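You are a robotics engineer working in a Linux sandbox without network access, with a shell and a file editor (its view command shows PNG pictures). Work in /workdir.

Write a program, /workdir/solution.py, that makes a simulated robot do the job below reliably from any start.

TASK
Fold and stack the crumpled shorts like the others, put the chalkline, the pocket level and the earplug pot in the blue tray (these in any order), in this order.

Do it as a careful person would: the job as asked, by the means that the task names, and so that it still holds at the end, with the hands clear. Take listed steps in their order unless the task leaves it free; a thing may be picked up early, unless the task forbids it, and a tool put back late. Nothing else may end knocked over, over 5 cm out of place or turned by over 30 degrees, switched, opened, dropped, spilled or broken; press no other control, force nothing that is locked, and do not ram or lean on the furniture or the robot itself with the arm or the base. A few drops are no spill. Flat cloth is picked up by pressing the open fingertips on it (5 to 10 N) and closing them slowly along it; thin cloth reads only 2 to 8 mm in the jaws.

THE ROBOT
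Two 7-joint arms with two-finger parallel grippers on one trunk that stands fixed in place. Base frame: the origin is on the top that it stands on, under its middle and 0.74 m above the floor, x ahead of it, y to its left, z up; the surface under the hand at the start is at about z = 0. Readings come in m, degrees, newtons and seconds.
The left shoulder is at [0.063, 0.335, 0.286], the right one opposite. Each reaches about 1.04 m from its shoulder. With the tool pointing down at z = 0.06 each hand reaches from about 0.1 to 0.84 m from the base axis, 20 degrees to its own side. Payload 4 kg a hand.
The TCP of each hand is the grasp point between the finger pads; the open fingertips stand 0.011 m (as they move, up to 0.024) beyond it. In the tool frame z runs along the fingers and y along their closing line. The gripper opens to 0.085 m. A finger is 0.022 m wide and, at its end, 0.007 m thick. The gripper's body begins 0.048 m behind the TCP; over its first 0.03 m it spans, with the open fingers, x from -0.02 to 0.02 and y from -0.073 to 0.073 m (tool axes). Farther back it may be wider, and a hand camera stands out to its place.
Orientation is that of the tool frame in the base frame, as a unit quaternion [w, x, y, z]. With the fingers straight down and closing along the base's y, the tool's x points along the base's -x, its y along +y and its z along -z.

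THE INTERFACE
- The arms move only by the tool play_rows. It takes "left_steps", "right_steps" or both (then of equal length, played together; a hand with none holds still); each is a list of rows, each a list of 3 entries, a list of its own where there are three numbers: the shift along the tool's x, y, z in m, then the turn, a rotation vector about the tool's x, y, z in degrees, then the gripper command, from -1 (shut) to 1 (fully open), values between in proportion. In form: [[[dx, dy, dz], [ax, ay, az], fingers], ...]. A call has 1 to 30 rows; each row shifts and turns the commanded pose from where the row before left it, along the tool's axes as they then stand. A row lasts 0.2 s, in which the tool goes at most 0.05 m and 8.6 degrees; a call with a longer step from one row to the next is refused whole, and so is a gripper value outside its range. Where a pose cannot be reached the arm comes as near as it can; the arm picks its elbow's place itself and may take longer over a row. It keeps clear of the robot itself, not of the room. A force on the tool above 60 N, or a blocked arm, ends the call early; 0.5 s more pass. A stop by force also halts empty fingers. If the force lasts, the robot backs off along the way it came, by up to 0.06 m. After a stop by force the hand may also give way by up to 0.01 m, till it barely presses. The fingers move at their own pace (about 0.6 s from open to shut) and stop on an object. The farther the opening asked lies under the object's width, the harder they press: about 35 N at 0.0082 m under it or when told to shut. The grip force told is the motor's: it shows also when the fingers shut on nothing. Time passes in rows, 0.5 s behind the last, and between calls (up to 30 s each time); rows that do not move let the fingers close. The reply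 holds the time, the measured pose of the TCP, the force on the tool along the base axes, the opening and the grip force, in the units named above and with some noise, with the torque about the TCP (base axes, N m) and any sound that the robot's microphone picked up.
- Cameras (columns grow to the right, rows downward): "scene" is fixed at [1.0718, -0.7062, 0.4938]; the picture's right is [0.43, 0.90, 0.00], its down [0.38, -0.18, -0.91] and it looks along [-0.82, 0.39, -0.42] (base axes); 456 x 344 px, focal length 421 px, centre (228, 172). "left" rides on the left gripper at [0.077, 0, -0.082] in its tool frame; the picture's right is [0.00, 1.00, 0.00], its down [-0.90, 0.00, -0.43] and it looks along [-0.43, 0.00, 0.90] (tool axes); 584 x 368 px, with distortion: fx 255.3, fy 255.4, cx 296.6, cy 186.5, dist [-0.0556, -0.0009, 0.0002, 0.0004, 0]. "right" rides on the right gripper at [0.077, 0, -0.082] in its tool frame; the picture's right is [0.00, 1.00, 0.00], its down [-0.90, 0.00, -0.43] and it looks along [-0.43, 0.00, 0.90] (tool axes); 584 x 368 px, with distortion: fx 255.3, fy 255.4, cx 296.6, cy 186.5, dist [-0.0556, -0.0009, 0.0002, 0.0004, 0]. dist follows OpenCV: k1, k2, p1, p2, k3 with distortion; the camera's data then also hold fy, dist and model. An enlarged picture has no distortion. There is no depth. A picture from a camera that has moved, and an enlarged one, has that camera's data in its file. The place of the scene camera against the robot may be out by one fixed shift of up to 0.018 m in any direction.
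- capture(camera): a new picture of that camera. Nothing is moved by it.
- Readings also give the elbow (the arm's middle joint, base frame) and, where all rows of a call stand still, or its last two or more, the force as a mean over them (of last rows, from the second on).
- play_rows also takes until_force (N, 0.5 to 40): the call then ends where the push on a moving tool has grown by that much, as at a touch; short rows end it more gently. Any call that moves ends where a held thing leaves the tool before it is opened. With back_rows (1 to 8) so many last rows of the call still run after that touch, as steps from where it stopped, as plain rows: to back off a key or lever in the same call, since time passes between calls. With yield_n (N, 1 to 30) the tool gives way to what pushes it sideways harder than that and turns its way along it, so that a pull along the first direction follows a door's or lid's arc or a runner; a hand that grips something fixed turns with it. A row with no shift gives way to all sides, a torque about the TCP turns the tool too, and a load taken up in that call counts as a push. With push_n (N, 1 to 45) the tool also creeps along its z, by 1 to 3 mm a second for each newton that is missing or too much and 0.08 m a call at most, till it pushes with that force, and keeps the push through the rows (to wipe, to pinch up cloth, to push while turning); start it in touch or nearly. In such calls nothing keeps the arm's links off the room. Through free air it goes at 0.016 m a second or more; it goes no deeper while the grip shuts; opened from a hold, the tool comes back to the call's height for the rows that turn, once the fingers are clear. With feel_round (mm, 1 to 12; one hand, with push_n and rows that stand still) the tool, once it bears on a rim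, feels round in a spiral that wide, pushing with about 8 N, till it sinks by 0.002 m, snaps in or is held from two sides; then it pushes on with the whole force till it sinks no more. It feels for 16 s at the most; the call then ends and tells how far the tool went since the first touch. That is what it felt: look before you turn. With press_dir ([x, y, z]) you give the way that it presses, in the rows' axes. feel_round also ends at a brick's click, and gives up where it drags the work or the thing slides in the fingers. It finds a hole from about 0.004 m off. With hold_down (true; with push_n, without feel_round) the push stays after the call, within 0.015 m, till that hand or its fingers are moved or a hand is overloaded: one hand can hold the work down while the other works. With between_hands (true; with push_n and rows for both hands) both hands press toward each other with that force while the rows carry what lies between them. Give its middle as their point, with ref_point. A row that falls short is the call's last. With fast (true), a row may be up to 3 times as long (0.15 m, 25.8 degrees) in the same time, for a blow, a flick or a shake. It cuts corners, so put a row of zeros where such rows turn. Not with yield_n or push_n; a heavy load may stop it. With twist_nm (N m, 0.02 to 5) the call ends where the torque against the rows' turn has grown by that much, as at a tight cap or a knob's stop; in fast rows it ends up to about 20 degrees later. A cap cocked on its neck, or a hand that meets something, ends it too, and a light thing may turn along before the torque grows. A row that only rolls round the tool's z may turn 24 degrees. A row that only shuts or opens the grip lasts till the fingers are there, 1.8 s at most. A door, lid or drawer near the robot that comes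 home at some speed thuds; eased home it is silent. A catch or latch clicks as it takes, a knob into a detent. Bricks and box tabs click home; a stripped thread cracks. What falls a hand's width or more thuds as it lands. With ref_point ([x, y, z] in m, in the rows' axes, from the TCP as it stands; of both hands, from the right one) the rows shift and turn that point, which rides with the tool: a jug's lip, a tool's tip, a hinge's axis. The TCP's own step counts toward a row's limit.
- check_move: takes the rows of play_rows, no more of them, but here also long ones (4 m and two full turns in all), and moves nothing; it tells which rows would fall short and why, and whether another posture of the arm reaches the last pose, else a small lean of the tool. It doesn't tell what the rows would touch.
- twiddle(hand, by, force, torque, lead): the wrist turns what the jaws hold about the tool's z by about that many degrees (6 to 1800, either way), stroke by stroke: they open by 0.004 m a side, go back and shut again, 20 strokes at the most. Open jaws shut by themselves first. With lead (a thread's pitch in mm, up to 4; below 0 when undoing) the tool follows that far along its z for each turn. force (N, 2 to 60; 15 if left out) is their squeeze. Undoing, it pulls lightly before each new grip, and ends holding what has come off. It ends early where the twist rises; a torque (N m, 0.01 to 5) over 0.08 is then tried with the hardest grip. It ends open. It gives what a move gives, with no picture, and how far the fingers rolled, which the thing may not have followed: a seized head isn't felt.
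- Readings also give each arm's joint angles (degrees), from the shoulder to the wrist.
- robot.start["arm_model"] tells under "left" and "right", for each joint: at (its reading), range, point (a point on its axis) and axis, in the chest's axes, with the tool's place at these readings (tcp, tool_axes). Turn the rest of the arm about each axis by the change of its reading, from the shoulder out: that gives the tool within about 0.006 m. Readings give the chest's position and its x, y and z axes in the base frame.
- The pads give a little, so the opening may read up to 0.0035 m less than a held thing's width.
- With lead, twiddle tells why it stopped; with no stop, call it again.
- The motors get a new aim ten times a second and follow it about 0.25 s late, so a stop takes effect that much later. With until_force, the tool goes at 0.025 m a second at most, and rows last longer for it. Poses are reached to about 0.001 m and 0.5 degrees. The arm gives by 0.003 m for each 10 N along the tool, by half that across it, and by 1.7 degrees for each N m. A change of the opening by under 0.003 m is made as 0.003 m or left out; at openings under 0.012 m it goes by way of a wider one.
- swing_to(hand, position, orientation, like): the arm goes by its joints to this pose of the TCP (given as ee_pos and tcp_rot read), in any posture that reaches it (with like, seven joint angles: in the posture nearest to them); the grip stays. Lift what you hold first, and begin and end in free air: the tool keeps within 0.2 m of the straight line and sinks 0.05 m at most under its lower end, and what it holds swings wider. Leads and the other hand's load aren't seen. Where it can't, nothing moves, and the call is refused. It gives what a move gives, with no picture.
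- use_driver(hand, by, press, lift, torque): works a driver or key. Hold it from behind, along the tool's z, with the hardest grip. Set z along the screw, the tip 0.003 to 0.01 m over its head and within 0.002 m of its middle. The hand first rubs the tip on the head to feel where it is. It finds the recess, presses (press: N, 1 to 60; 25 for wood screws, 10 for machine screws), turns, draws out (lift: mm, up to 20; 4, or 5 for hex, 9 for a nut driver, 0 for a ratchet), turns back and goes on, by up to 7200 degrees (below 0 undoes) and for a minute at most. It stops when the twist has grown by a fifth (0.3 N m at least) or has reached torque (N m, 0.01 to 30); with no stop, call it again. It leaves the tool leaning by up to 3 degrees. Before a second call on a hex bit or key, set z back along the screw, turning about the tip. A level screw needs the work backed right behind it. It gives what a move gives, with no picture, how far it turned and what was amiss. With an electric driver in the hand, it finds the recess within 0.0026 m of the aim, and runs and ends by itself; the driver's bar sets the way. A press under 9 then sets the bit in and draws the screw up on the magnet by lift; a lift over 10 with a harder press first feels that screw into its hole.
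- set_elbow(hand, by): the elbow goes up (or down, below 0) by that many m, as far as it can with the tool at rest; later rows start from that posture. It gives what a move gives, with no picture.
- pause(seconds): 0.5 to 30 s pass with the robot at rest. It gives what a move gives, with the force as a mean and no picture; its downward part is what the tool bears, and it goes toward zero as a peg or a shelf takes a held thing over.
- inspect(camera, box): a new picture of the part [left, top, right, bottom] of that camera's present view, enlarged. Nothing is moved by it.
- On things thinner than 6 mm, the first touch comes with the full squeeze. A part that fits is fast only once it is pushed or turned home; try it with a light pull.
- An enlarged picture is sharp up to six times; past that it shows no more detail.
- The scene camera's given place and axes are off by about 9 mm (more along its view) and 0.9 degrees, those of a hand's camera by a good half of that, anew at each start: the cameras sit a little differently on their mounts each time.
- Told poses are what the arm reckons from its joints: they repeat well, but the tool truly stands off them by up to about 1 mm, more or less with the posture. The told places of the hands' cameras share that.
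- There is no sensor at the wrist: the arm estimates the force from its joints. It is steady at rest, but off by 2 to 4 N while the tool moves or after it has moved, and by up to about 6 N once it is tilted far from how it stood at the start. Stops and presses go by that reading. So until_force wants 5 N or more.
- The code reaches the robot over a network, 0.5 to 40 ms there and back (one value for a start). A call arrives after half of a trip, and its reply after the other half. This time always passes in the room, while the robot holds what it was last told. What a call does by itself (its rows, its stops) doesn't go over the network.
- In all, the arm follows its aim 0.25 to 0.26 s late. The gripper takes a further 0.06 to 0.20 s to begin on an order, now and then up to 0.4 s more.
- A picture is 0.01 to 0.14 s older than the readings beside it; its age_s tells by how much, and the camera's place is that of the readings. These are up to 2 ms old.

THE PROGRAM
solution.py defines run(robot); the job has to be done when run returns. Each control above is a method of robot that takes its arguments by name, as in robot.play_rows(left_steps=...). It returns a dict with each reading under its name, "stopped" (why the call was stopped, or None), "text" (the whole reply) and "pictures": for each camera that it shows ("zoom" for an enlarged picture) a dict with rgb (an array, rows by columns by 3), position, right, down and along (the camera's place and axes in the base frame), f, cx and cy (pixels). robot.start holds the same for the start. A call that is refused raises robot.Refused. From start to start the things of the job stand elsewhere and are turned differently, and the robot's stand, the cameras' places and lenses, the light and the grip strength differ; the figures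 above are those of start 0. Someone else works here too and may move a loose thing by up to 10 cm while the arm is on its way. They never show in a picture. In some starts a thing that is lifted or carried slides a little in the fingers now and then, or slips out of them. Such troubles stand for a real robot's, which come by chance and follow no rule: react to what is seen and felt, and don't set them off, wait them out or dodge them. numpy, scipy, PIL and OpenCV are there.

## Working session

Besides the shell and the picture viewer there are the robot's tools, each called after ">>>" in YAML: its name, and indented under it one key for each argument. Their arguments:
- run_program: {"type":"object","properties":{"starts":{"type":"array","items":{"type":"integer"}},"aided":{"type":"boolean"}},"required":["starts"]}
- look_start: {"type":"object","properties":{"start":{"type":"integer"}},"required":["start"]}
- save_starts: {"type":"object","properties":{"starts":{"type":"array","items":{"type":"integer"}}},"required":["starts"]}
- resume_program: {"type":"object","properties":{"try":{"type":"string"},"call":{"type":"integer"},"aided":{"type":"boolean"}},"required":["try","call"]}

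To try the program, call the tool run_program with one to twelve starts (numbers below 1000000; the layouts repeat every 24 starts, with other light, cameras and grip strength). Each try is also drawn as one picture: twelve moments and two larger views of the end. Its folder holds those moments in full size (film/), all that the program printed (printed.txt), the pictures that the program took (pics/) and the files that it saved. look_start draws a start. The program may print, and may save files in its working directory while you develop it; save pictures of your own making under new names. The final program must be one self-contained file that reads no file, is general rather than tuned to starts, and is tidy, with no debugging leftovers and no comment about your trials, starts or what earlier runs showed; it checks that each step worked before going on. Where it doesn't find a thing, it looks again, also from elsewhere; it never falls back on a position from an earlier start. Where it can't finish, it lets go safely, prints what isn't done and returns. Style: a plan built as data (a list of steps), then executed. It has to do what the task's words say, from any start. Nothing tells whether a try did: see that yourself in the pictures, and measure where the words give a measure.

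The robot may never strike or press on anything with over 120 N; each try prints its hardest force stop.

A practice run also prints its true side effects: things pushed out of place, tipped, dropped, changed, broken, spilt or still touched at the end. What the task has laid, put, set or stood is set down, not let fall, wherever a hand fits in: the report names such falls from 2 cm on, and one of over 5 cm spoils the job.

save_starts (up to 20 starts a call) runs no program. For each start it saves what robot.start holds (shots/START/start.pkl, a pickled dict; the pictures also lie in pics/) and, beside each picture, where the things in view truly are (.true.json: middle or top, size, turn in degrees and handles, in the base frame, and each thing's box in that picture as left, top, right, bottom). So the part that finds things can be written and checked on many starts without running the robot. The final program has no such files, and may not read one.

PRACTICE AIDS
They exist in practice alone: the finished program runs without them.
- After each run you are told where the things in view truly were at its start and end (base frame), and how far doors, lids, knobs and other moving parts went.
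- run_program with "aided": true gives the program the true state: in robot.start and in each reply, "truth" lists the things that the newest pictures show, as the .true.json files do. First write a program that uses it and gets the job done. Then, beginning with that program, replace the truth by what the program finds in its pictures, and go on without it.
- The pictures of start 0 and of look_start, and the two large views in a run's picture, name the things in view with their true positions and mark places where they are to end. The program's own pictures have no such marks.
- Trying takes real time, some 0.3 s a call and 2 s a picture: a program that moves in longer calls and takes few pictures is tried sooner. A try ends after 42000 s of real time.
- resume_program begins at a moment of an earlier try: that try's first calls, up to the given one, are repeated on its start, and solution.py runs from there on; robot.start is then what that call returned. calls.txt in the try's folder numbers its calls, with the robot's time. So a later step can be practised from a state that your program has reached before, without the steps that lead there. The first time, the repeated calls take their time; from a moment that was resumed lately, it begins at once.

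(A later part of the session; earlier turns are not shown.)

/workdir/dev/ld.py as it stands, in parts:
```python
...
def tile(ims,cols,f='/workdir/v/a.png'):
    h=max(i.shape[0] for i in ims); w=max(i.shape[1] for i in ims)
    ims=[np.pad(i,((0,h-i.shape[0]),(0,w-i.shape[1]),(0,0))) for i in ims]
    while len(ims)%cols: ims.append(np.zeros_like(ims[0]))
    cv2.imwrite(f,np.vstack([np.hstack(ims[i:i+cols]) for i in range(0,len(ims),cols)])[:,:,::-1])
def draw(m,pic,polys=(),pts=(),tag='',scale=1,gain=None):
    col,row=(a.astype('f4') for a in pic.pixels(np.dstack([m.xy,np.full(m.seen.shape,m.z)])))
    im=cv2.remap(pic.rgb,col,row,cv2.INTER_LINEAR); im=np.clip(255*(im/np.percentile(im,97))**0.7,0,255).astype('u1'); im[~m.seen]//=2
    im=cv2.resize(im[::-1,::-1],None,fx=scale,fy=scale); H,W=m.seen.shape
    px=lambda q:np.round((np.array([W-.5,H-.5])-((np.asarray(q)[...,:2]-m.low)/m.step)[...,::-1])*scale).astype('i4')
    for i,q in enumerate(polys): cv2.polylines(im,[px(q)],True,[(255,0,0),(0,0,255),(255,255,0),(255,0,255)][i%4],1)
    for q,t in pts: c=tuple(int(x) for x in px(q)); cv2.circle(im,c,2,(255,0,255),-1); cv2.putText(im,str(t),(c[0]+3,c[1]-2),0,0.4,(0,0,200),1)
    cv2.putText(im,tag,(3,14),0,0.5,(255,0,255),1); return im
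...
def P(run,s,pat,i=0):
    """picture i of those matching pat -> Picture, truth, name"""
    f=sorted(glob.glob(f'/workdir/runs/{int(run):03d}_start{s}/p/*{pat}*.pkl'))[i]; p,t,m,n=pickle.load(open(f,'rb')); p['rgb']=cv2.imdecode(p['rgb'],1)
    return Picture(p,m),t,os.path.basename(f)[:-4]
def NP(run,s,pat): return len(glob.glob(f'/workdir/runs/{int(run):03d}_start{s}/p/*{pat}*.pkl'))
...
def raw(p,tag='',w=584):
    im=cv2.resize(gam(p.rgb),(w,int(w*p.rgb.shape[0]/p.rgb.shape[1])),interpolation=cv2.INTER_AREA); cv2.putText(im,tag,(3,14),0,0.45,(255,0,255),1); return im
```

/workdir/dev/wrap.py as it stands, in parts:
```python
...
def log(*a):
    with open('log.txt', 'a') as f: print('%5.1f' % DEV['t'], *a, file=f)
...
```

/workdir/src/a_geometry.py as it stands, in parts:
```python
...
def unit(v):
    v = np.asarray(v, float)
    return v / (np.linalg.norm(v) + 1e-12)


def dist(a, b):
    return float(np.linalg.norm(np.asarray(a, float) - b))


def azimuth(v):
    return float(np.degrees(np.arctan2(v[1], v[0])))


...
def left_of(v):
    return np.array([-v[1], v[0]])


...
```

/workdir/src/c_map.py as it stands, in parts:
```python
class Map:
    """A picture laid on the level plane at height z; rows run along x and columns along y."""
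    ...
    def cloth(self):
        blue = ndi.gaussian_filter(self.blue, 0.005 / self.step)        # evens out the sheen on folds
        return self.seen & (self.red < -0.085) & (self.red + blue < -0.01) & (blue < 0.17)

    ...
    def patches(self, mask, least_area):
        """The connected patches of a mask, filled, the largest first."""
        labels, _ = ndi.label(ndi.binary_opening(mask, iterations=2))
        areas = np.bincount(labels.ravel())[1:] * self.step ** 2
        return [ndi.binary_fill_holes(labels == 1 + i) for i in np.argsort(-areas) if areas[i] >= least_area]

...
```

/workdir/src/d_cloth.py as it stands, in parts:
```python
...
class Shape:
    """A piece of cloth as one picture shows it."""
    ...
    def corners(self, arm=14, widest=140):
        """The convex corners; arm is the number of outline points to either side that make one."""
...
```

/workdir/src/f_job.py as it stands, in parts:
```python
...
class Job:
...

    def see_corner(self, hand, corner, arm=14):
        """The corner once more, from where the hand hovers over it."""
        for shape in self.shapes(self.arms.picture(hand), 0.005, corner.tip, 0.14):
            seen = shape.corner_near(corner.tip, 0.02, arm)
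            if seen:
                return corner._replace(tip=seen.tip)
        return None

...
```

View /workdir/v/a.png

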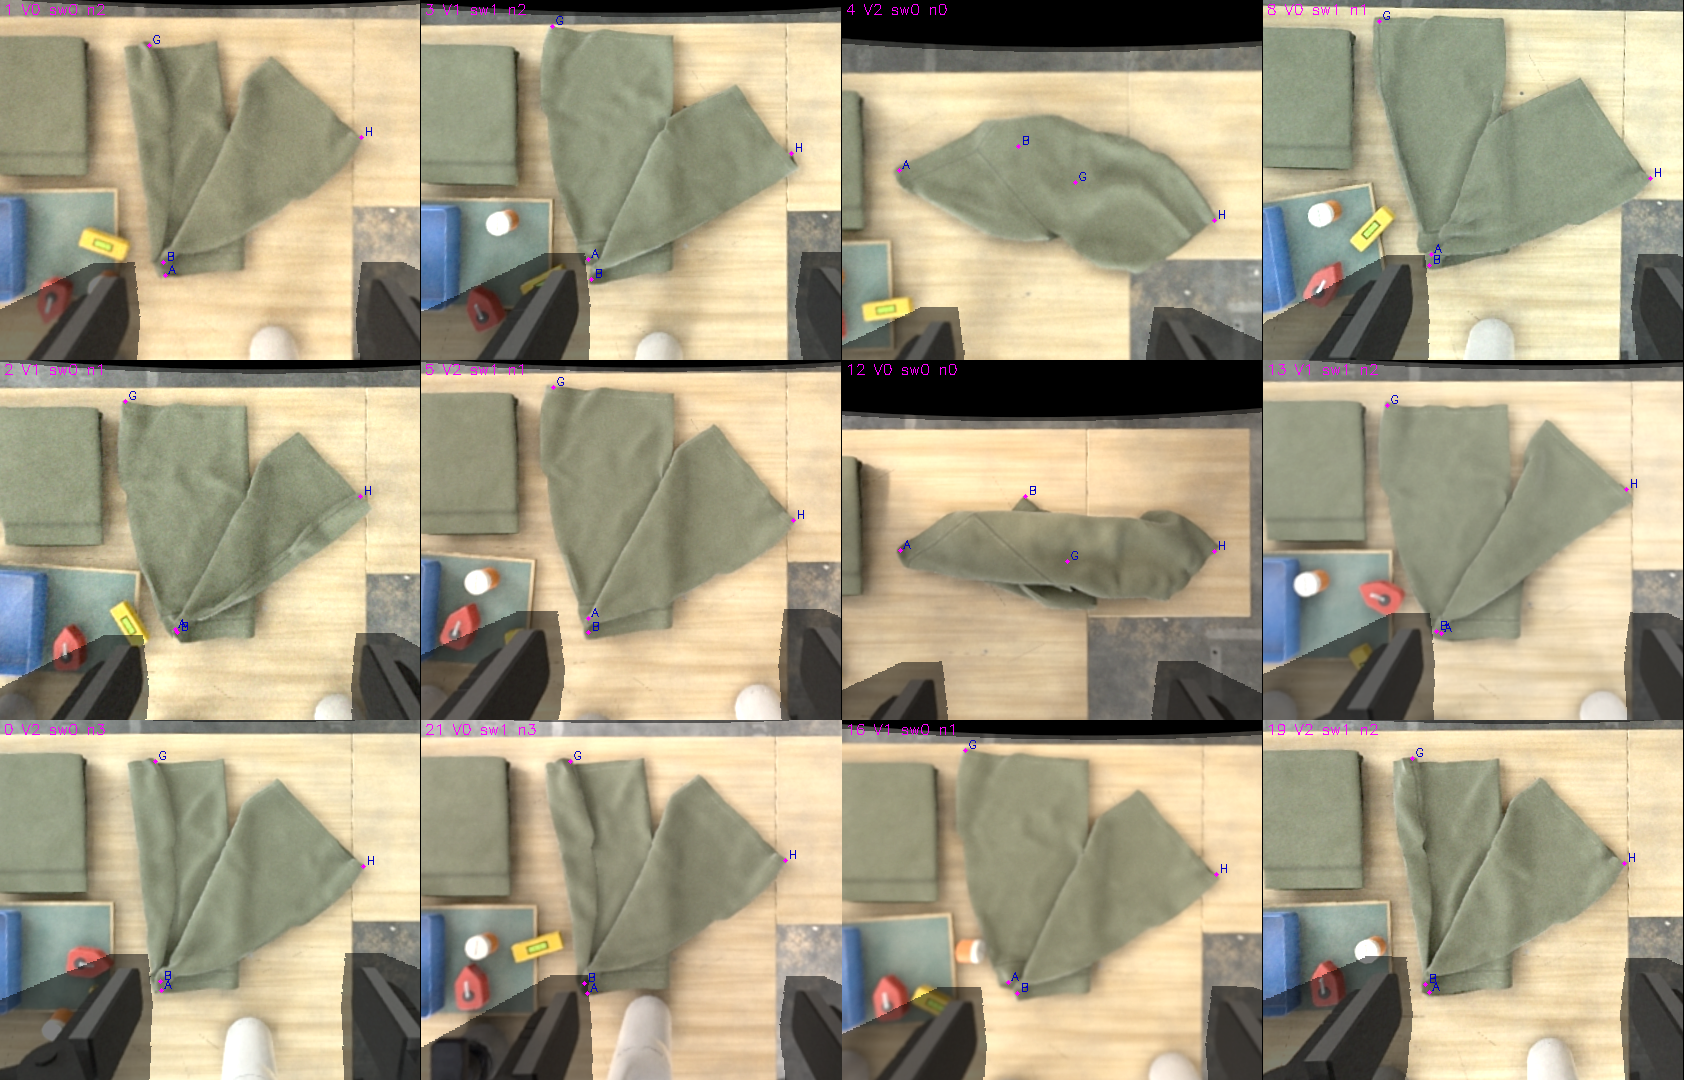

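```bash
cd /workdir && cat > dev/t1.py <<'E'
exec(open('dev/ld.py').read())
ims=[]
for s,i in [(1,1),(0,1),(0,2),(19,1),(3,1),(13,1)]:
    p,t,nm=P(14,s,'join_hems-see_shorts',i)
    x=[q for q in t if 'own_corners' in q][0]; c=np.mean(np.array(x['own_corners'])[:,:2],0)
    m=Map(p,0.006,c-[0.33,0.36],c+[0.33,0.36])
    ims.append(draw(m,p,[],[(q,'GHBA'[k]) for k,q in enumerate(x['own_corners'])],f'{s} {nm}',1.4))
tile(ims,3)
E
python3 dev/t1.py; for s in 1 0 19 3 13; do echo "-- $s"; grep -A14 "lay hem on hem" runs/014_start$s/log.txt | cut -c1-220; done
```

```text
-- 1
181.5 == lay hem on hem #69
184.3 023_right_join_hems-see_shorts #71 [[0.673, -0.077, 0.021], [0.488, -0.502, 0.015], [0.239, -0.106, 0.036], [0.213, -0.109, 0.017]] [0.232, -0.267, 0.018] 0.037
184.3 hems [(array([ 0.664, -0.032]), -129), (array([ 0.674, -0.209]), 145), (array([ 0.485, -0.499]), 102)]
196.4 stroked, hem was 0.177
200.8 024_right_join_hems-see_shorts #78 [[0.656, 0.045, 0.032], [0.488, -0.502, 0.015], [0.24, -0.107, 0.036], [0.214, -0.109, 0.017]] [0.236, -0.266, 0.018] 0.037
200.8 hem_corners raised the legs do not lie flat
200.8 !! Unfolded the legs do not lie flat
200.8 end, real 1402 s
-- 0
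172.2 == lay hem on hem #69
175.0 023_right_join_hems-see_shorts #71 [[0.622, -0.141, 0.021], [0.412, -0.558, 0.015], [0.181, -0.151, 0.034], [0.163, -0.153, 0.018]] [0.171, -0.299, 0.022] 0.035
176.2 024_right_join_hems-see_shorts #73 [[0.622, -0.141, 0.021], [0.412, -0.558, 0.015], [0.181, -0.151, 0.034], [0.163, -0.153, 0.018]] [0.171, -0.299, 0.022] 0.035
176.2 hems [(array([ 0.615, -0.09 ]), -129), (array([ 0.62 , -0.273]), 140), (array([ 0.409, -0.555]), 96)]
188.1 stroked, hem was 0.184
191.6 025_right_join_hems-see_shorts #80 [[0.608, -0.008, 0.028], [0.412, -0.558, 0.015], [0.181, -0.151, 0.034], [0.163, -0.153, 0.019]] [0.177, -0.3, 0.022] 0.04
191.6 hem_corners raised the legs do not lie flat
191.6 !! Unfolded the legs do not lie flat
191.6 end, real 1258 s
-- 19
180.2 == lay hem on hem #70
182.8 023_right_join_hems-see_shorts #72 [[0.667, -0.055, 0.022], [0.458, -0.478, 0.014], [0.215, -0.08, 0.03], [0.199, -0.088, 0.022]] [0.217, -0.24, 0.022] 0.037
182.8 hems [(array([ 0.658, -0.022]), -131), (array([ 0.66 , -0.223]), 140), (array([ 0.454, -0.477]), 99)]
194.8 stroked, hem was 0.201
199.2 024_right_join_hems-see_shorts #79 [[0.655, 0.067, 0.021], [0.456, -0.476, 0.014], [0.222, -0.077, 0.033], [0.203, -0.086, 0.023]] [0.229, -0.235, 0.022] 0.039
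199.2 hem_corners raised the legs do not lie flat
199.2 !! Unfolded the legs do not lie flat
199.2 end, real 1293 s
-- 3
176.7 == lay hem on hem #69
179.8 023_right_join_hems-see_shorts #71 [[0.722, -0.117, 0.012], [0.468, -0.596, 0.012], [0.217, -0.196, 0.028], [0.256, -0.189, 0.006]] [0.248, -0.355, 0.012] 0.036
181.0 024_right_join_hems-see_shorts #73 [[0.722, -0.117, 0.012], [0.468, -0.596, 0.012], [0.217, -0.196, 0.028], [0.256, -0.189, 0.006]] [0.248, -0.355, 0.012] 0.036
181.0 hem_corners raised the legs do not lie flat
181.0 !! Unfolded the legs do not lie flat
181.0 end, real 1233 s
-- 13
165.5 == lay hem on hem #69
168.1 023_right_join_hems-see_shorts #71 [[0.68, 0.102, 0.015], [0.513, -0.376, 0.003], [0.229, 0.004, 0.034], [0.224, -0.005, 0.016]] [0.229, -0.161, 0.016] 0.034
169.4 024_right_join_hems-see_shorts #73 [[0.68, 0.102, 0.015], [0.513, -0.376, 0.003], [0.229, 0.004, 0.034], [0.224, -0.005, 0.016]] [0.229, -0.161, 0.016] 0.034
169.4 hems [(array([0.682, 0.1  ]), -151), (array([ 0.676, -0.136]), 137), (array([ 0.491, -0.387]), 82)]
177.3 took [('r', [0.492, -0.374, 0.005], -8, 0.0029, 24.8)] [(0.04, 82, 0.0)]
180.9 carried [('r', [0.68, 0.1, 0.012], -61, 0.0029, 25.3)] [[35.9, 71.7, 5.6]]
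183.9 right hand row 3 (row 3: joint 4 at its end (1 is at the shoulder); short by 0.015 m and 0.0 degrees) [34.4, 84.6, 7.0, 2.2, -7.2, 84.4, -95.5]
196.7 == fold the shorts across, onto the pile #86
208.1 !! Trouble the pile is not seen
208.1 end, real 1365 s
```

View /workdir/v/a.png

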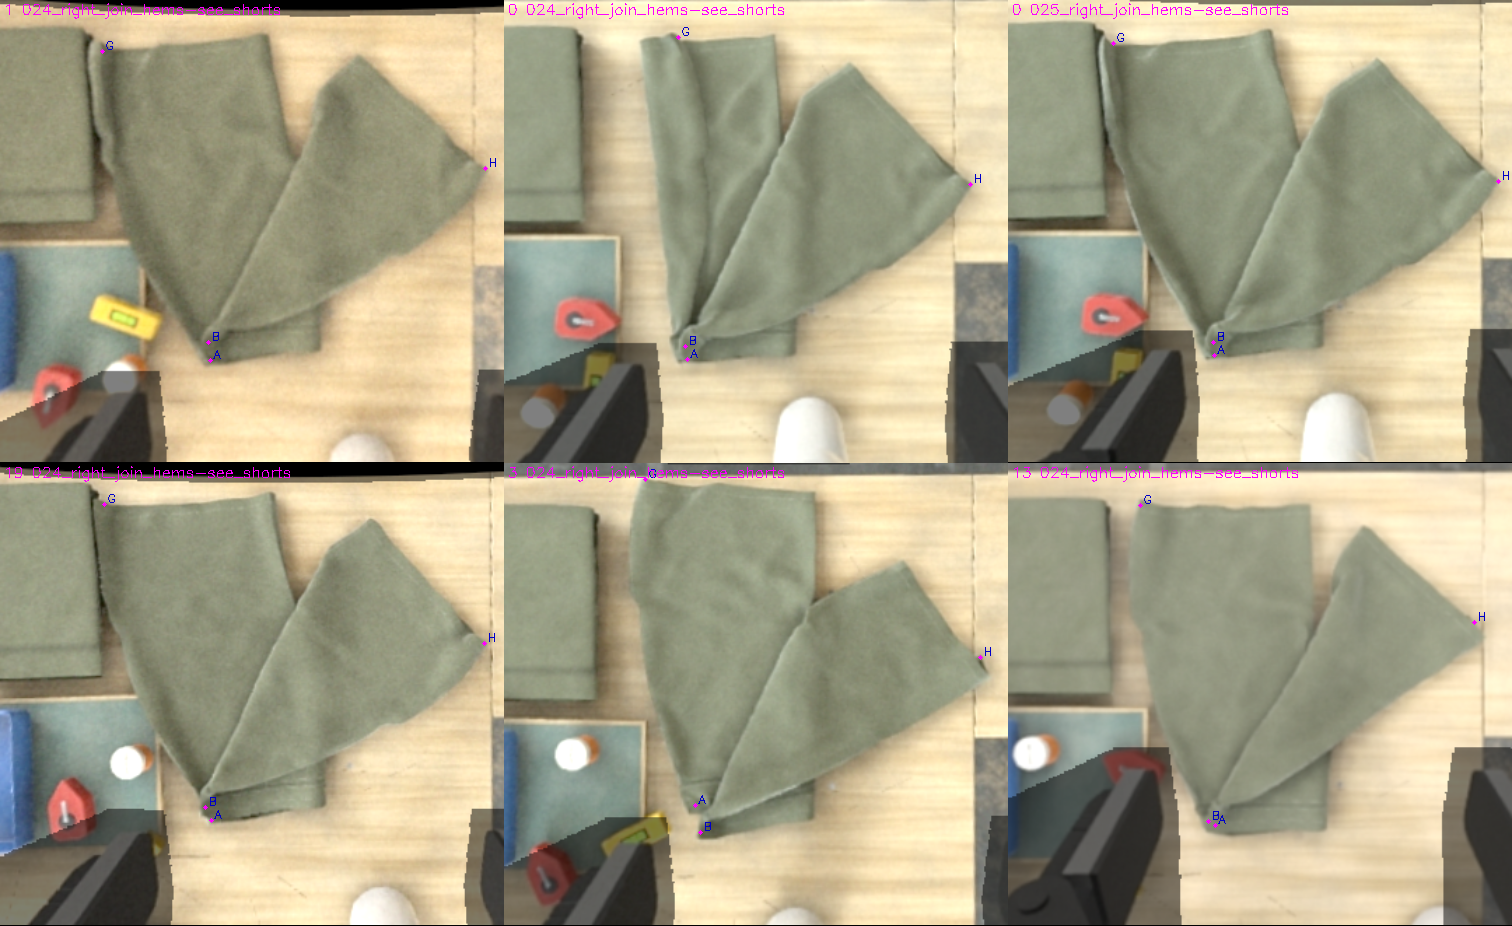

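```bash
cd /workdir && cat > dev/t1.py <<'E'
exec(open('dev/ld.py').read())
ims=[]
for s,i,tw in [(4,1,222),(4,2,0),(8,1,222),(8,2,0),(12,1,265),(5,1,250),(16,1,240),(2,1,235),(19,1,230),(13,1,222),(0,1,222),(3,1,222)]:
    p,t,nm=P(14,s,'free_waistband-see_shorts',i)
    x=[q for q in t if 'own_corners' in q][0]; c=np.mean(np.array(x['own_corners'])[[1,3],:2],0)
    m=Map(p,0.006,c-[0.25,0.40],c+[0.25,0.40])
    ims.append(draw(m,p,[],[(q,'GHBA'[k]) for k,q in enumerate(x['own_corners'])],f'{s} hang{i} {tw}',1))
tile(ims,4)
E
python3 dev/t1.py; for s in 4 8 12 5 0; do echo "-- $s"; grep -E "took|carried|pile \[|!!" runs/014_start$s/log.txt | head -7| cut -c1-160; done
```

```text
-- 4
 82.0 pile [ 0.683 -0.157] edge 0.733 lane -0.477 shorts [ 0.56  -0.798] {'chalkline': array([ 0.231, -0.093]), 'pocket level': array([ 0.256, -0.212]), 'earplu
106.5 took [('r', [0.498, -0.854, 0.005], -61, 0.0028, 24.1)] [(0.04, 29, 0.0)]
116.7 carried [('r', [0.496, -0.243, 0.006], 132, 0.0028, 24.3)] [[5.3, 41.5, -9.1]]
134.6 took [('r', [0.463, -0.241, 0.005], -3, 0.0038, 24.3)] [(0.04, -93, 0.0)]
143.9 carried [('r', [0.492, -0.243, 0.01], 35, 0.0032, 23.8)] [[6.2, 40.5, -7.5]]
163.7 took [('r', [0.433, -0.846, 0.003], -19, 0.0032, 23.4)] [(0.04, 71, 0.0)]
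172.1 carried [('r', [0.495, -0.242, 0.008], 90, 0.0028, 23.8)] [[9.2, 40.7, -3.3]]
-- 8
 81.4 pile [ 0.676 -0.054] edge 0.734 lane -0.374 shorts [ 0.575 -0.757] {'chalkline': array([ 0.185, -0.009]), 'pocket level': array([ 0.292, -0.099]), 'earplu
106.1 took [('r', [0.474, -0.761, 0.006], -98, 0.0024, 39.1)] [(0.04, -8, 0.0)]
117.5 carried [('r', [0.493, -0.138, 0.009], 132, 0.0024, 38.5)] [[12.4, 44.8, -17.8]]
134.6 took [('r', [0.472, -0.138, 0.004], 19, 0.0029, 39.6)] [(0.04, -71, 0.0)]
143.2 carried [('r', [0.493, -0.139, 0.009], 35, 0.0029, 39.0)] [[25.8, 42.7, 2.8]]
169.5 took [('l', [0.501, -0.134, 0.009], -30, 0.0029, 38.8), ('r', [0.606, -0.452, 0.005], -114, 0.0029, 38.9)] [(0.04, -120, 0.0), (0.04, 156, 0.0)]
172.7 carried [('l', [0.637, -0.226, 0.512], -90, 0.0029, 39.1), ('r', [0.633, -0.523, 0.516], -90, 0.0024, 38.5)] [[46.4, 38.6, 11.1], [-14.7, 27.2, 10.7]]
-- 12
 71.2 pile [0.66  0.063] edge 0.728 lane -0.257 shorts [ 0.529 -0.528] {'chalkline': array([0.164, 0.231]), 'pocket level': array([0.236, 0.146]), 'earplug pot'
 97.2 took [('r', [0.431, -0.552, 0.005], -94, 0.0025, 43.9)] [(0.04, -4, 0.0)]
108.6 carried [('r', [0.484, -0.022, 0.009], 175, 0.0025, 43.9)] [[10.9, 57.0, -45.3]]
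123.9 !! Trouble a corner of the shorts is no longer where it was seen
-- 5
 70.5 pile [0.682 0.145] edge 0.732 lane -0.175 shorts [ 0.572 -0.521] {'chalkline': array([0.236, 0.246]), 'pocket level': array([0.18 , 0.139]), 'earplug pot'
 93.7 took [('r', [0.497, -0.571, 0.005], -79, 0.0029, 26.7)] [(0.04, 11, 0.0)]
104.8 carried [('r', [0.492, 0.059, 0.008], 160, 0.0029, 26.5)] [[26.1, 58.1, -32.1]]
136.9 took [('l', [0.467, 0.056, 0.005], -25, 0.0029, 26.7), ('r', [0.613, -0.251, 0.004], -109, 0.0047, 18.0)] [(0.04, -115, 0.0), (0.04, 161, 0.0)]
140.5 carried [('l', [0.633, -0.025, 0.516], -90, 0.0029, 26.8), ('r', [0.632, -0.324, 0.517], -90, 0.0036, 26.3)] [[26.7, 31.6, -15.2], [2.3, 27.4, 5.4]]
150.4 carried [('l', [0.261, 0.002, 0.014], -135, 0.0029, 26.4), ('r', [0.26, -0.351, 0.013], -45, 0.0036, 26.8)] [[45.6, 37.5, -18.1], [-11.2, 32.3, -7.4]]
161.7 carried [('r', [0.236, -0.014, 0.017], 45, 0.0036, 26.7)] [[40.9, 37.3, -27.4]]
-- 0
 80.8 pile [ 0.628 -0.005] edge 0.678 lane -0.325 shorts [ 0.516 -0.709] {'chalkline': array([ 0.222, -0.02 ]), 'pocket level': array([ 0.13 , -0.031]), 'earplu
104.0 took [('r', [0.451, -0.757, 0.005], -70, 0.0024, 34.8)] [(0.04, 20, 0.0)]
114.4 carried [('r', [0.437, -0.089, 0.007], 132, 0.0024, 34.6)] [[18.3, 43.6, -21.6]]
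141.4 took [('l', [0.403, -0.089, 0.005], -16, 0.0035, 35.0), ('r', [0.588, -0.382, 0.004], -100, 0.0027, 34.7)] [(0.04, -106, 0.0), (0.04, 170, 0.0)]
144.8 carried [('l', [0.58, -0.177, 0.514], -90, 0.0035, 34.4), ('r', [0.576, -0.476, 0.517], -90, 0.0027, 34.8)] [[39.8, 33.7, -14.2], [-12.6, 22.4, 8.0]]
154.7 carried [('l', [0.211, -0.149, 0.014], -135, 0.0035, 35.0), ('r', [0.205, -0.501, 0.014], -45, 0.0027, 34.6)] [[61.0, 46.4, -18.7], [-55.9, 31.1, -8.1]]
167.2 carried [('r', [0.183, -0.165, 0.017], 45, 0.0027, 34.7)] [[29.5, 34.8, -32.4]]
```

View /workdir/v/a.png

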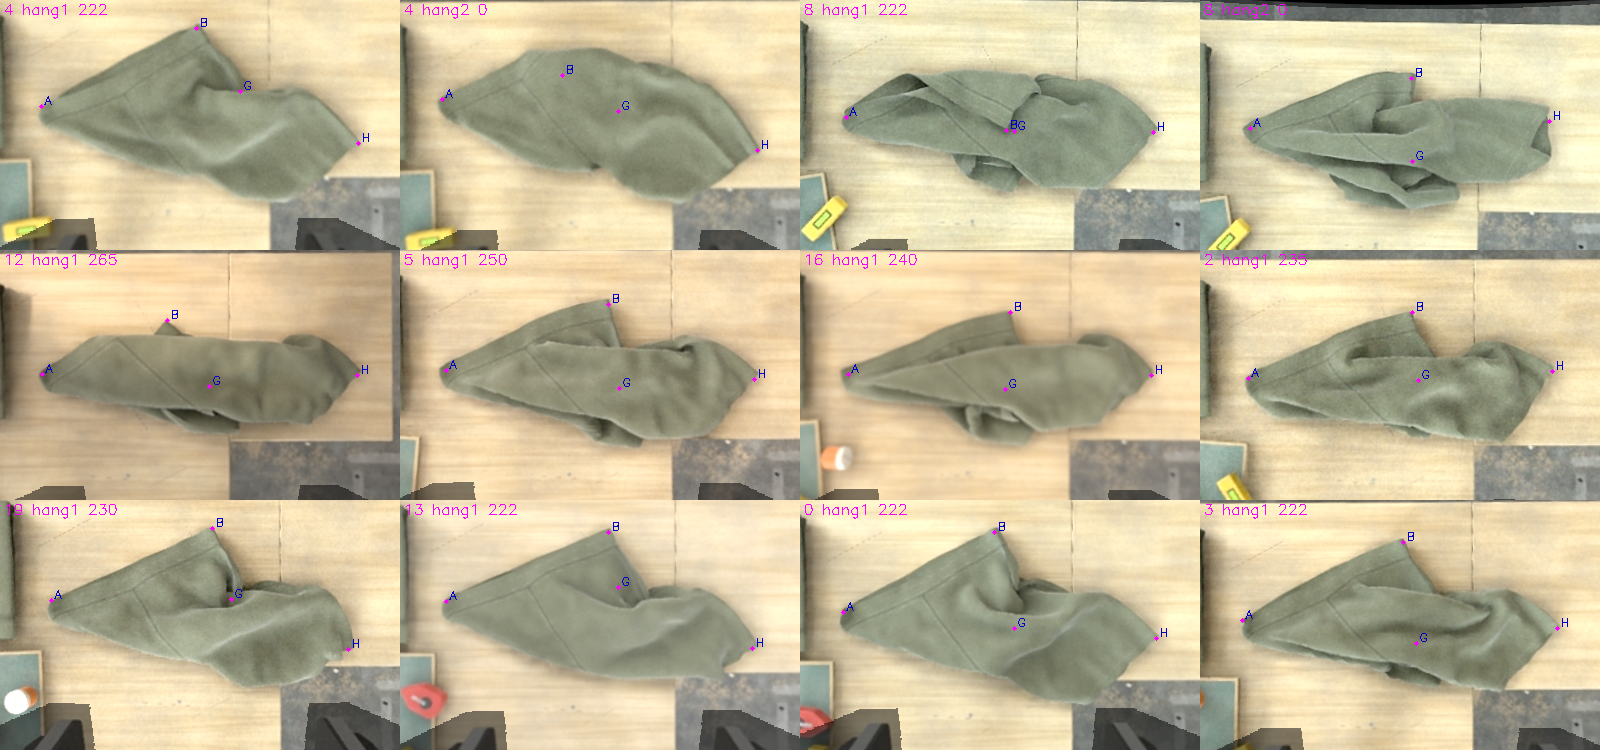

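```bash
cd /workdir && grep -h seam runs/014_start4/log.txt; for s in 1 3 8 2 5 12 13 0 21 16 19; do echo $s $(grep -h seam runs/014_start$s/log.txt | cut -c7-17); done; cat > dev/t1.py <<'E'
exec(open('dev/ld.py').read())
p,t,nm=P(14,4,'see_waist',1)
q,_,_=P(14,8,'see_waist',2)
tile([raw(p,nm,800),raw(q,'8',800)],2)
E
python3 dev/t1.py
```

```text
125.8 seam 0.009 [ 0.418 -0.864] [ 0.65  -0.545]
125.8 seam 0.023 [ 0.65  -0.545] [ 0.474 -0.228]
1 seam 0.019 seam 0.132
3 seam 0.014 seam 0.130
8 seam 0.017 seam 0.136
2 seam 0.162
5 seam 0.152
12
13 seam 0.009 seam 0.131
0 seam 0.009 seam 0.140
21 seam 0.012 seam 0.117
16 seam 0.118 seam 0.024
19 seam 0.143
```

View /workdir/v/a.png

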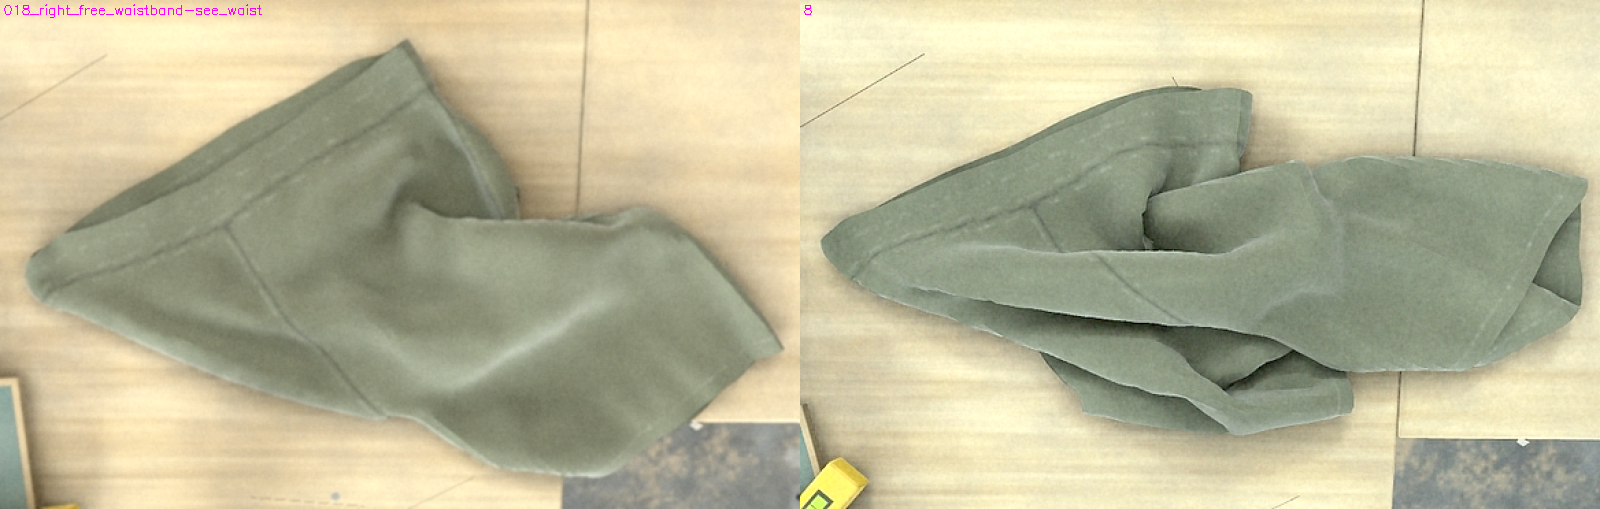

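```bash
cd /workdir && cat > dev/t1.py <<'E'
exec(open('dev/ld.py').read())
ims=[]
p,t,nm=P(14,12,'see_corner',-1)
x=[q for q in t if 'own_corners' in q][0]; A=np.array(x['own_corners'][3][:2])
m=Map(p,0.005,A-0.14,A+0.14)
sh=[Shape(m,q) for q in m.patches(m.cloth(),0.002)]
ims.append(draw(m,p,[s.outline for s in sh],[(c.tip,round(c.angle)) for s in sh for c in s.corners()],nm,3))
p,t,nm=P(14,12,'free_waistband-see_shorts',-1)
m=Map(p,0.006,A-0.14,A+0.14)
sh=[Shape(m,q) for q in m.patches(m.cloth(),0.002)]
ims.append(draw(m,p,[s.outline for s in sh],[(c.tip,round(c.angle)) for s in sh for c in s.corners()],nm,3))
for s in (3,2):
    p,t,nm=P(14,s,'join_hems-see_shorts',-1)
    x=[q for q in t if 'own_corners' in q][0]; c=np.mean(np.array(x['own_corners'])[:,:2],0)
    m=Map(p,0.006,c-[0.33,0.36],c+[0.33,0.36])
    sh=[Shape(m,q) for q in m.patches(m.cloth(),0.02)][:1]
    ims.append(draw(m,p,[s.outline for s in sh],[(c.tip,round(c.angle)) for s in sh for c in s.corners()],nm,1.25))
    print(s,[(c.tip,round(c.angle)) for c in sh[0].corners()])
tile(ims,4)
E
python3 dev/t1.py; grep carried runs/014_start3/log.txt | tail -2;  grep carried runs/014_start2/log.txt | tail -2
```

```text
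3 [(array([ 0.239, -0.352]), 103), (array([ 0.439, -0.608]), 92), (array([ 0.601, -0.487]), 94), (array([ 0.7  , -0.354]), 96), (array([ 0.719, -0.112]), 91), (array([ 0.257, -0.174]), 133), (array([ 0.213, -0.2  ]), 89)]
2 [(array([ 0.223, -0.148]), 103), (array([ 0.481, -0.394]), 90), (array([ 0.631, -0.249]), 99), (array([ 0.683, -0.141]), 92), (array([0.692, 0.099]), 87)]
156.2 carried [('l', [0.263, -0.203, 0.012], -135, 0.0028, 28.9), ('r', [0.261, -0.543, 0.012], -45, 0.0028, 28.5)] [[70.5, 51.4, 2.3], [-46.6, 30.0, 0.2]]
171.3 carried [('r', [0.235, -0.22, 0.016], 45, 0.0028, 28.8)] [[15.7, 32.3, -21.7]]
148.5 carried [('l', [0.262, -0.001, 0.014], -135, 0.0029, 33.5), ('r', [0.26, -0.346, 0.012], -45, 0.0029, 34.3)] [[46.1, 37.3, -17.4], [-10.7, 32.3, -8.1]]
160.7 carried [('r', [0.236, -0.017, 0.017], 45, 0.0025, 34.0)] [[40.3, 37.0, -27.5]]
```

View /workdir/v/a.png

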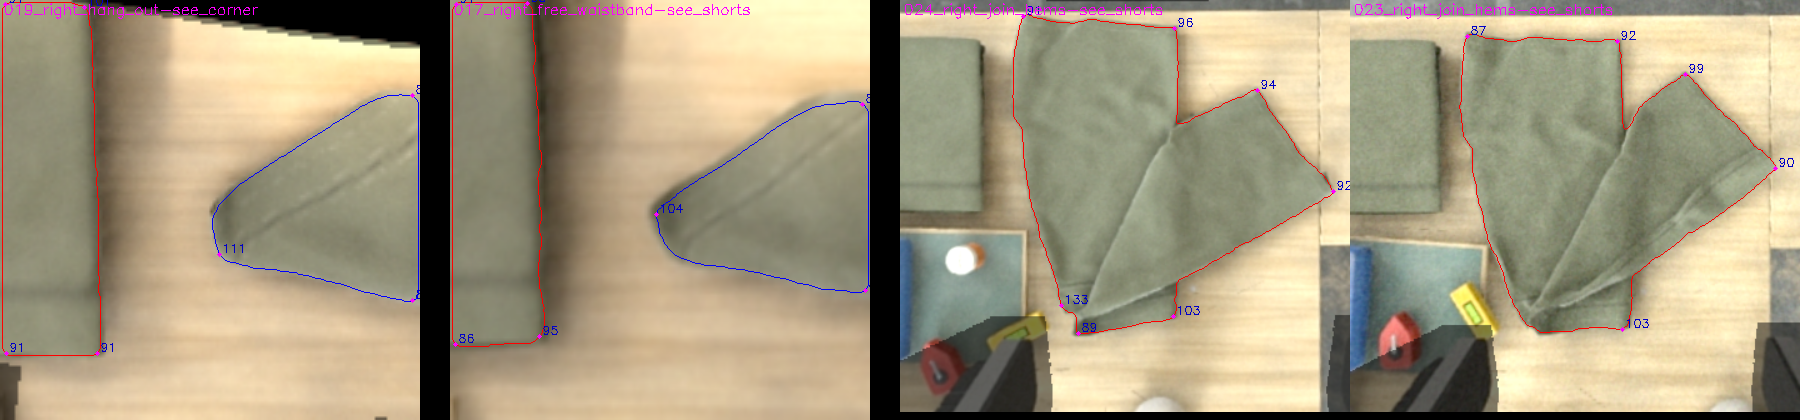

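```bash
cd /workdir && cat > dev/t1.py <<'E'
exec(open('dev/ld.py').read())
import re,ast
ims=[]
for run,S in ((13,[1,3,8,2,5,12,13,21,16,19]),(14,[1,3,8,2,5,13,0,21,16,19])):
  for s in S:
    L=open(f'runs/0{run}_start{s}/log.txt').read().split('\n')
    try:
        took=[l for l in L if "took [('l'" in l][0]; car=[l for l in L if "carried [('l'" in l][1]
    except IndexError: print(run,s,'none'); continue
    g=lambda l:[np.array(ast.literal_eval(x)) for x in re.findall(r"', (\[[^\]]*\])",l)]
    tl,tr=g(took); cl,cr=g(car)
    p,t,nm=P(run,s,'left_spread-see_corner',0); x0=[q for q in t if 'own_corners' in q][0]; o0=np.array(x0['own_corners'])
    _,t,_=P(run,s,'join_hems-see_shorts',0); x=[q for q in t if 'own_corners' in q][0]; o=np.array(x['own_corners'])
    way=unit(o0[2,:2]-o0[3,:2]); d=(tl-o0[3])[:2]; e=(tr-o0[2])[:2]
    print(run,s,'L hold along/down %.3f %.3f'%(d@way,-d@left_of(way)),'R %.3f %.3f'%(-e@way,-e@left_of(way)),'A-tip',(o[3]-cl)[:2],'G-A',(o[0]-o[3])[:2],'Gz',o[0,2], 'span %.3f'%dist(cl,cr))
    A=o0[3,:2]; m=Map(p,0.005,A-0.06,A+0.06,0.001)
    ims.append(draw(m,p,[],[(tl,'L'),(A,'A')],f'{run}/{s} {"flap" if (o[0]-o[3])[1]<0.05 else "flat"}',1.6))
tile(ims,7)
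E
python3 dev/t1.py
```

```text
13 1 L hold along/down -0.007 0.033 R 0.012 0.011 A-tip [-0.039 -0.014] G-A [0.453 0.044] Gz 0.024 span 0.355
13 3 L hold along/down -0.008 0.036 R 0.014 0.008 A-tip [-0.047 -0.016] G-A [0.457 0.04 ] Gz 0.018 span 0.356
13 8 L hold along/down -0.006 0.034 R 0.007 0.007 A-tip [-0.043 -0.003] G-A [0.453 0.029] Gz 0.019 span 0.340
13 2 L hold along/down -0.012 0.029 R 0.012 0.008 A-tip [-0.039 -0.009] G-A [0.456 0.039] Gz 0.017 span 0.350
13 5 L hold along/down -0.006 0.035 R 0.012 0.010 A-tip [-0.031 -0.011] G-A [0.458 0.103] Gz 0.011 span 0.358
13 12 L hold along/down -0.003 0.037 R 0.015 0.008 A-tip [-0.028 -0.007] G-A [0.457 0.095] Gz 0.005 span 0.355
13 13 L hold along/down -0.007 0.040 R 0.010 0.009 A-tip [-0.042 -0.021] G-A [0.453 0.053] Gz 0.02 span 0.354
13 21 L hold along/down -0.007 0.033 R 0.005 0.010 A-tip [-0.037 -0.008] G-A [0.455 0.02 ] Gz 0.02 span 0.347
13 16 L hold along/down -0.004 0.035 R 0.008 0.008 A-tip [-0.047 -0.011] G-A [0.454 0.029] Gz 0.022 span 0.350
13 19 L hold along/down -0.006 0.032 R 0.008 0.003 A-tip [-0.041 -0.017] G-A [0.449 0.024] Gz 0.021 span 0.356
14 1 L hold along/down -0.004 0.035 R 0.012 0.009 A-tip [-0.05  -0.007] G-A [0.46  0.032] Gz 0.021 span 0.351
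14 3 L hold along/down 0.012 0.012 R 0.012 0.008 A-tip [-0.007  0.014] G-A [0.466 0.072] Gz 0.012 span 0.340
14 8 L hold along/down 0.000 0.020 R 0.002 0.014 A-tip [-0.025 -0.003] G-A [0.465 0.104] Gz 0.005 span 0.347
14 2 L hold along/down 0.000 0.024 R 0.016 0.009 A-tip [-0.021 -0.003] G-A [0.457 0.101] Gz 0.015 span 0.345
14 5 L hold along/down -0.001 0.026 R 0.013 0.006 A-tip [-0.021  0.008] G-A [0.462 0.071] Gz 0.01 span 0.353
14 13 L hold along/down -0.003 0.038 R 0.006 0.009 A-tip [-0.037 -0.005] G-A [0.456 0.107] Gz 0.015 span 0.353
14 0 L hold along/down -0.007 0.037 R 0.003 0.011 A-tip [-0.048 -0.004] G-A [0.459 0.012] Gz 0.021 span 0.352
14 21 L hold along/down -0.005 0.036 R 0.011 0.008 A-tip [-0.051 -0.003] G-A [0.464 0.034] Gz 0.019 span 0.351
14 16 L hold along/down -0.003 0.006 R 0.016 0.010 A-tip [-0.009  0.009] G-A [0.464 0.086] Gz 0.012 span 0.340
14 19 L hold along/down -0.004 0.034 R 0.012 0.009 A-tip [-0.062  0.01 ] G-A [0.468 0.033] Gz 0.022 span 0.350
```

View /workdir/v/a.png

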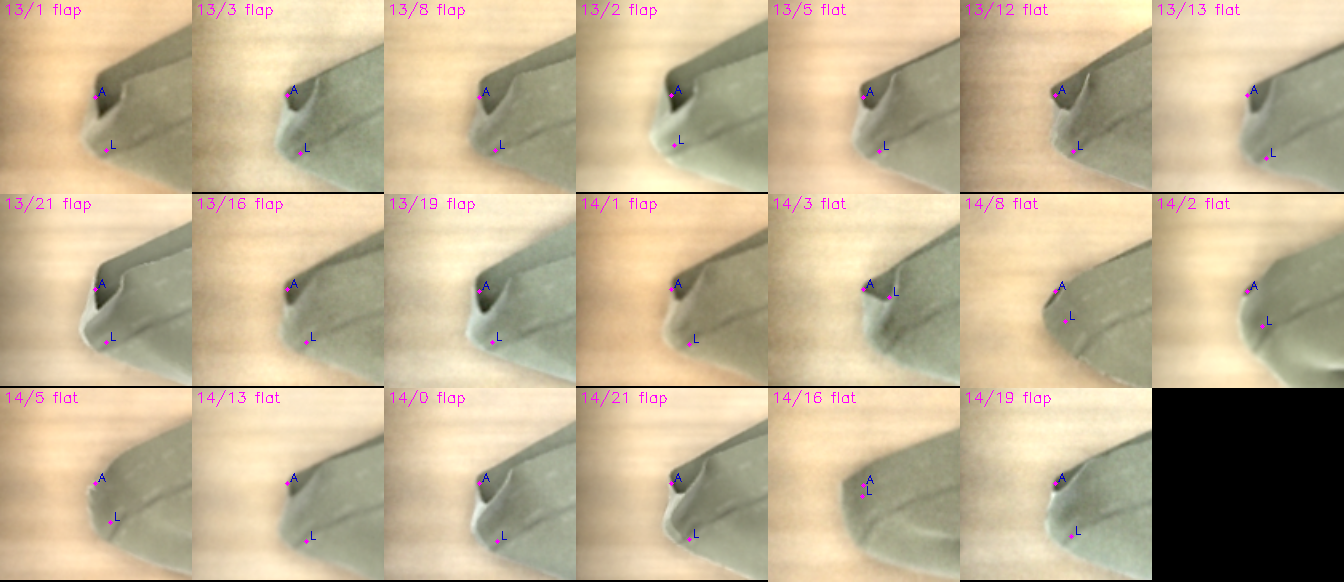

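```bash
cd /workdir
cat > dev/t1.py <<'E'
exec(open('dev/ld.py').read())
for run,s,pat in [(14,21,'join_hems-see_shorts'),(14,0,'join_hems-see_shorts'),(14,3,'join_hems-see_shorts'),(14,8,'join_hems-see_shorts'),(14,5,'stack-see_shorts'),(13,1,'stack-see_shorts'),(13,21,'stack-see_shorts'),(13,8,'stack-see_shorts')]:
  for i in range(NP(run,s,pat)):
    p,t,nm=P(run,s,pat,i); x=[q for q in t if 'own_corners' in q][0]; o=np.array(x['own_corners'])
    al=p.axes[:,2]; m=Map(p,0.006,[-0.2,-1.2],[1.2,0.6],0.005)
    def rng(y):
        c=m.seen[:,int((y+1.2)/0.005)]; k=np.flatnonzero(c); return (m.low[0]+k[[0,-1]]*0.005).round(2)
    print(run,s,i,'eye',p.eye,'tilt %.0f'%np.degrees(np.arctan2(-al[0],-al[2])),'yaw %.0f'%azimuth(-p.axes[:,1]),'A',o[3,:2],'G',o[0,:2],'seen x at yA',rng(o[3,1]),'at eye',rng(p.eye[1]))
E
python3 dev/t1.py; cat dev/mock2.py
```

```text
14 21 0 eye [ 0.367 -0.369  0.611] tilt 11 yaw 0 A [ 0.114 -0.207] G [ 0.578 -0.173] seen x at yA [0.12 0.65] at eye [-0.2   0.65]
14 21 1 eye [ 0.333 -0.354  0.653] tilt 1 yaw 0 A [ 0.114 -0.207] G [ 0.578 -0.173] seen x at yA [0.11 0.79] at eye [-0.15  0.79]
14 21 2 eye [ 0.333 -0.354  0.652] tilt 1 yaw 0 A [ 0.114 -0.207] G [ 0.578 -0.173] seen x at yA [0.11 0.78] at eye [-0.15  0.78]
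14 0 0 eye [ 0.403 -0.325  0.612] tilt 10 yaw 0 A [ 0.163 -0.153] G [ 0.622 -0.141] seen x at yA [-0.2  0.7] at eye [-0.2  0.7]
14 0 1 eye [ 0.367 -0.322  0.652] tilt 11 yaw 0 A [ 0.163 -0.153] G [ 0.622 -0.141] seen x at yA [-0.2   0.68] at eye [-0.2   0.68]
14 0 2 eye [ 0.367 -0.321  0.611] tilt 11 yaw 0 A [ 0.163 -0.153] G [ 0.608 -0.008] seen x at yA [-0.2   0.66] at eye [-0.2   0.66]
14 3 0 eye [ 0.459 -0.37   0.599] tilt 11 yaw 0 A [ 0.256 -0.189] G [ 0.722 -0.117] seen x at yA [-0.17  0.74] at eye [-0.16  0.74]
14 3 1 eye [ 0.442 -0.345  0.639] tilt 11 yaw 1 A [ 0.256 -0.189] G [ 0.722 -0.117] seen x at yA [-0.2   0.74] at eye [-0.2   0.74]
14 8 0 eye [ 0.469 -0.368  0.602] tilt 11 yaw -0 A [ 0.243 -0.203] G [ 0.708 -0.099] seen x at yA [-0.16  0.75] at eye [-0.16  0.75]
14 5 0 eye [ 0.434 -0.051  0.595] tilt 12 yaw 0 A [0.254 0.017] G [0.714 0.097] seen x at yA [-0.2  0.7] at eye [-0.2  0.7]
14 5 1 eye [ 0.45  -0.027  0.635] tilt 2 yaw 0 A [0.254 0.017] G [0.714 0.097] seen x at yA [-0.02  0.88] at eye [-0.02  0.88]
13 1 0 eye [ 0.454 -0.127  0.596] tilt 11 yaw 0 A [ 0.224 -0.112] G [ 0.689 -0.065] seen x at yA [-0.16  0.74] at eye [-0.16  0.74]
13 1 1 eye [ 0.437 -0.144  0.596] tilt 11 yaw 0 A [ 0.229 -0.118] G [ 0.683 -0.063] seen x at yA [-0.18  0.72] at eye [-0.18  0.72]
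13 21 0 eye [ 0.358 -0.225  0.607] tilt 11 yaw 0 A [ 0.126 -0.213] G [ 0.583 -0.185] seen x at yA [-0.2   0.64] at eye [-0.2   0.64]
13 8 0 eye [ 0.462 -0.227  0.608] tilt 11 yaw -1 A [ 0.223 -0.207] G [ 0.681 -0.16 ] seen x at yA [-0.18  0.74] at eye [-0.18  0.74]
"""kinematic stand-in with run 008 pictures, to catch exceptions in the folding steps"""
import sys, os, pickle, numpy as np
from scipy.spatial.transform import Rotation as Rot
s=int(sys.argv[1]); sys.path.insert(0,'/workdir'); os.makedirs(f'/tmp/m_start{s}',exist_ok=True); os.chdir(f'/tmp/m_start{s}'); open('log.txt','w')
import solution as S
st=pickle.load(open(f'/workdir/shots/{s}/start.pkl','rb')); L=lambda r,n: pickle.load(open(f'/workdir/runs/{r}_start{s}/{n}.pkl','rb'))[0]
class M:
    class Refused(Exception): pass
    def __init__(m): m.start=st; m.s={k:v for k,v in st.items() if k not in('truth','pictures')}; m.s['stopped']=None
    def play_rows(m,**kw):
        for h in ('left','right'):
            rows=kw.get(h+'_steps')
            if not rows: continue
            assert len(rows)<=30; p=np.array(m.s[h+'_ee_pos'],float); q=m.s[h+'_tcp_rot']; R=Rot.from_quat([*q[1:],q[0]])
            for d,a,g in rows:
                assert np.linalg.norm(d)<=0.05 and np.linalg.norm(a)<=8.6 and -1<=g<=1,(d,a,g); p=p+R.apply(d); R=R*Rot.from_rotvec(a,degrees=True)
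            q=R.as_quat(); m.s[h+'_ee_pos']=p.tolist(); m.s[h+'_tcp_rot']=[q[3],*q[:3]]; n=len(rows); m.s[h+'_width']=max(0.005,(g+1)*.0425); m.s[h+'_grip_force']=30*(g==-1)
        m.s['time']+=0.2*n+0.5; return dict(m.s)
    def swing_to(m,hand,position,orientation,like=None): m.s[hand+'_ee_pos']=position; m.s[hand+'_tcp_rot']=orientation; return dict(m.s)
    def capture(m,camera): return dict(m.s,pictures={camera:m.left if camera=='left' and m.left else m.pic})
    def inspect(m,camera,box): return dict(m.s,pictures={'zoom':m.pic})
m=M(); job=S.Job(S.Proxy(m)); S.DEV['job']=job; m.left=L('009','pile'); job.pile=S.find_piles(S.Picture(m.left))[0]; job.edge=job.pile.corner[0]+0.05; job.lane=job.pile.corner[1]-0.32; job.shorts_at=np.array([0.55,-0.55])
m.left=None; m.pic=L('009','heap'); S.hang_out(job,job.see_shorts())
m.pic=L('008','s1'); S.free_waistband(job); S.spread(job); S.join_waist_corners(job)
m.pic=L('008','s3'); job.waist_corner=np.array(pickle.load(open(f'/workdir/runs/008_start{s}/s3.pkl','rb'))[1][[ 'own_corners' in x for x in pickle.load(open(f'/workdir/runs/008_start{s}/s3.pkl','rb'))[1]].index(True)]['own_corners'][3][:2]); lo,inn,up=S.hem_corners(job,job.see_shorts()); S.stroke_out(job,lo,inn); S.hem_corners=lambda j,sh:(lo,inn._replace(tip=lo.tip-[0,0.25]),up); S.join_hems(job)
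m.pic=L('008','s4'); m.left=L('009','pile'); S.stack(job); S.check_stack(job); S.side_views(job,job.pile.outline.mean(0)); S.let_go(job)
print(open('log.txt').read())
```

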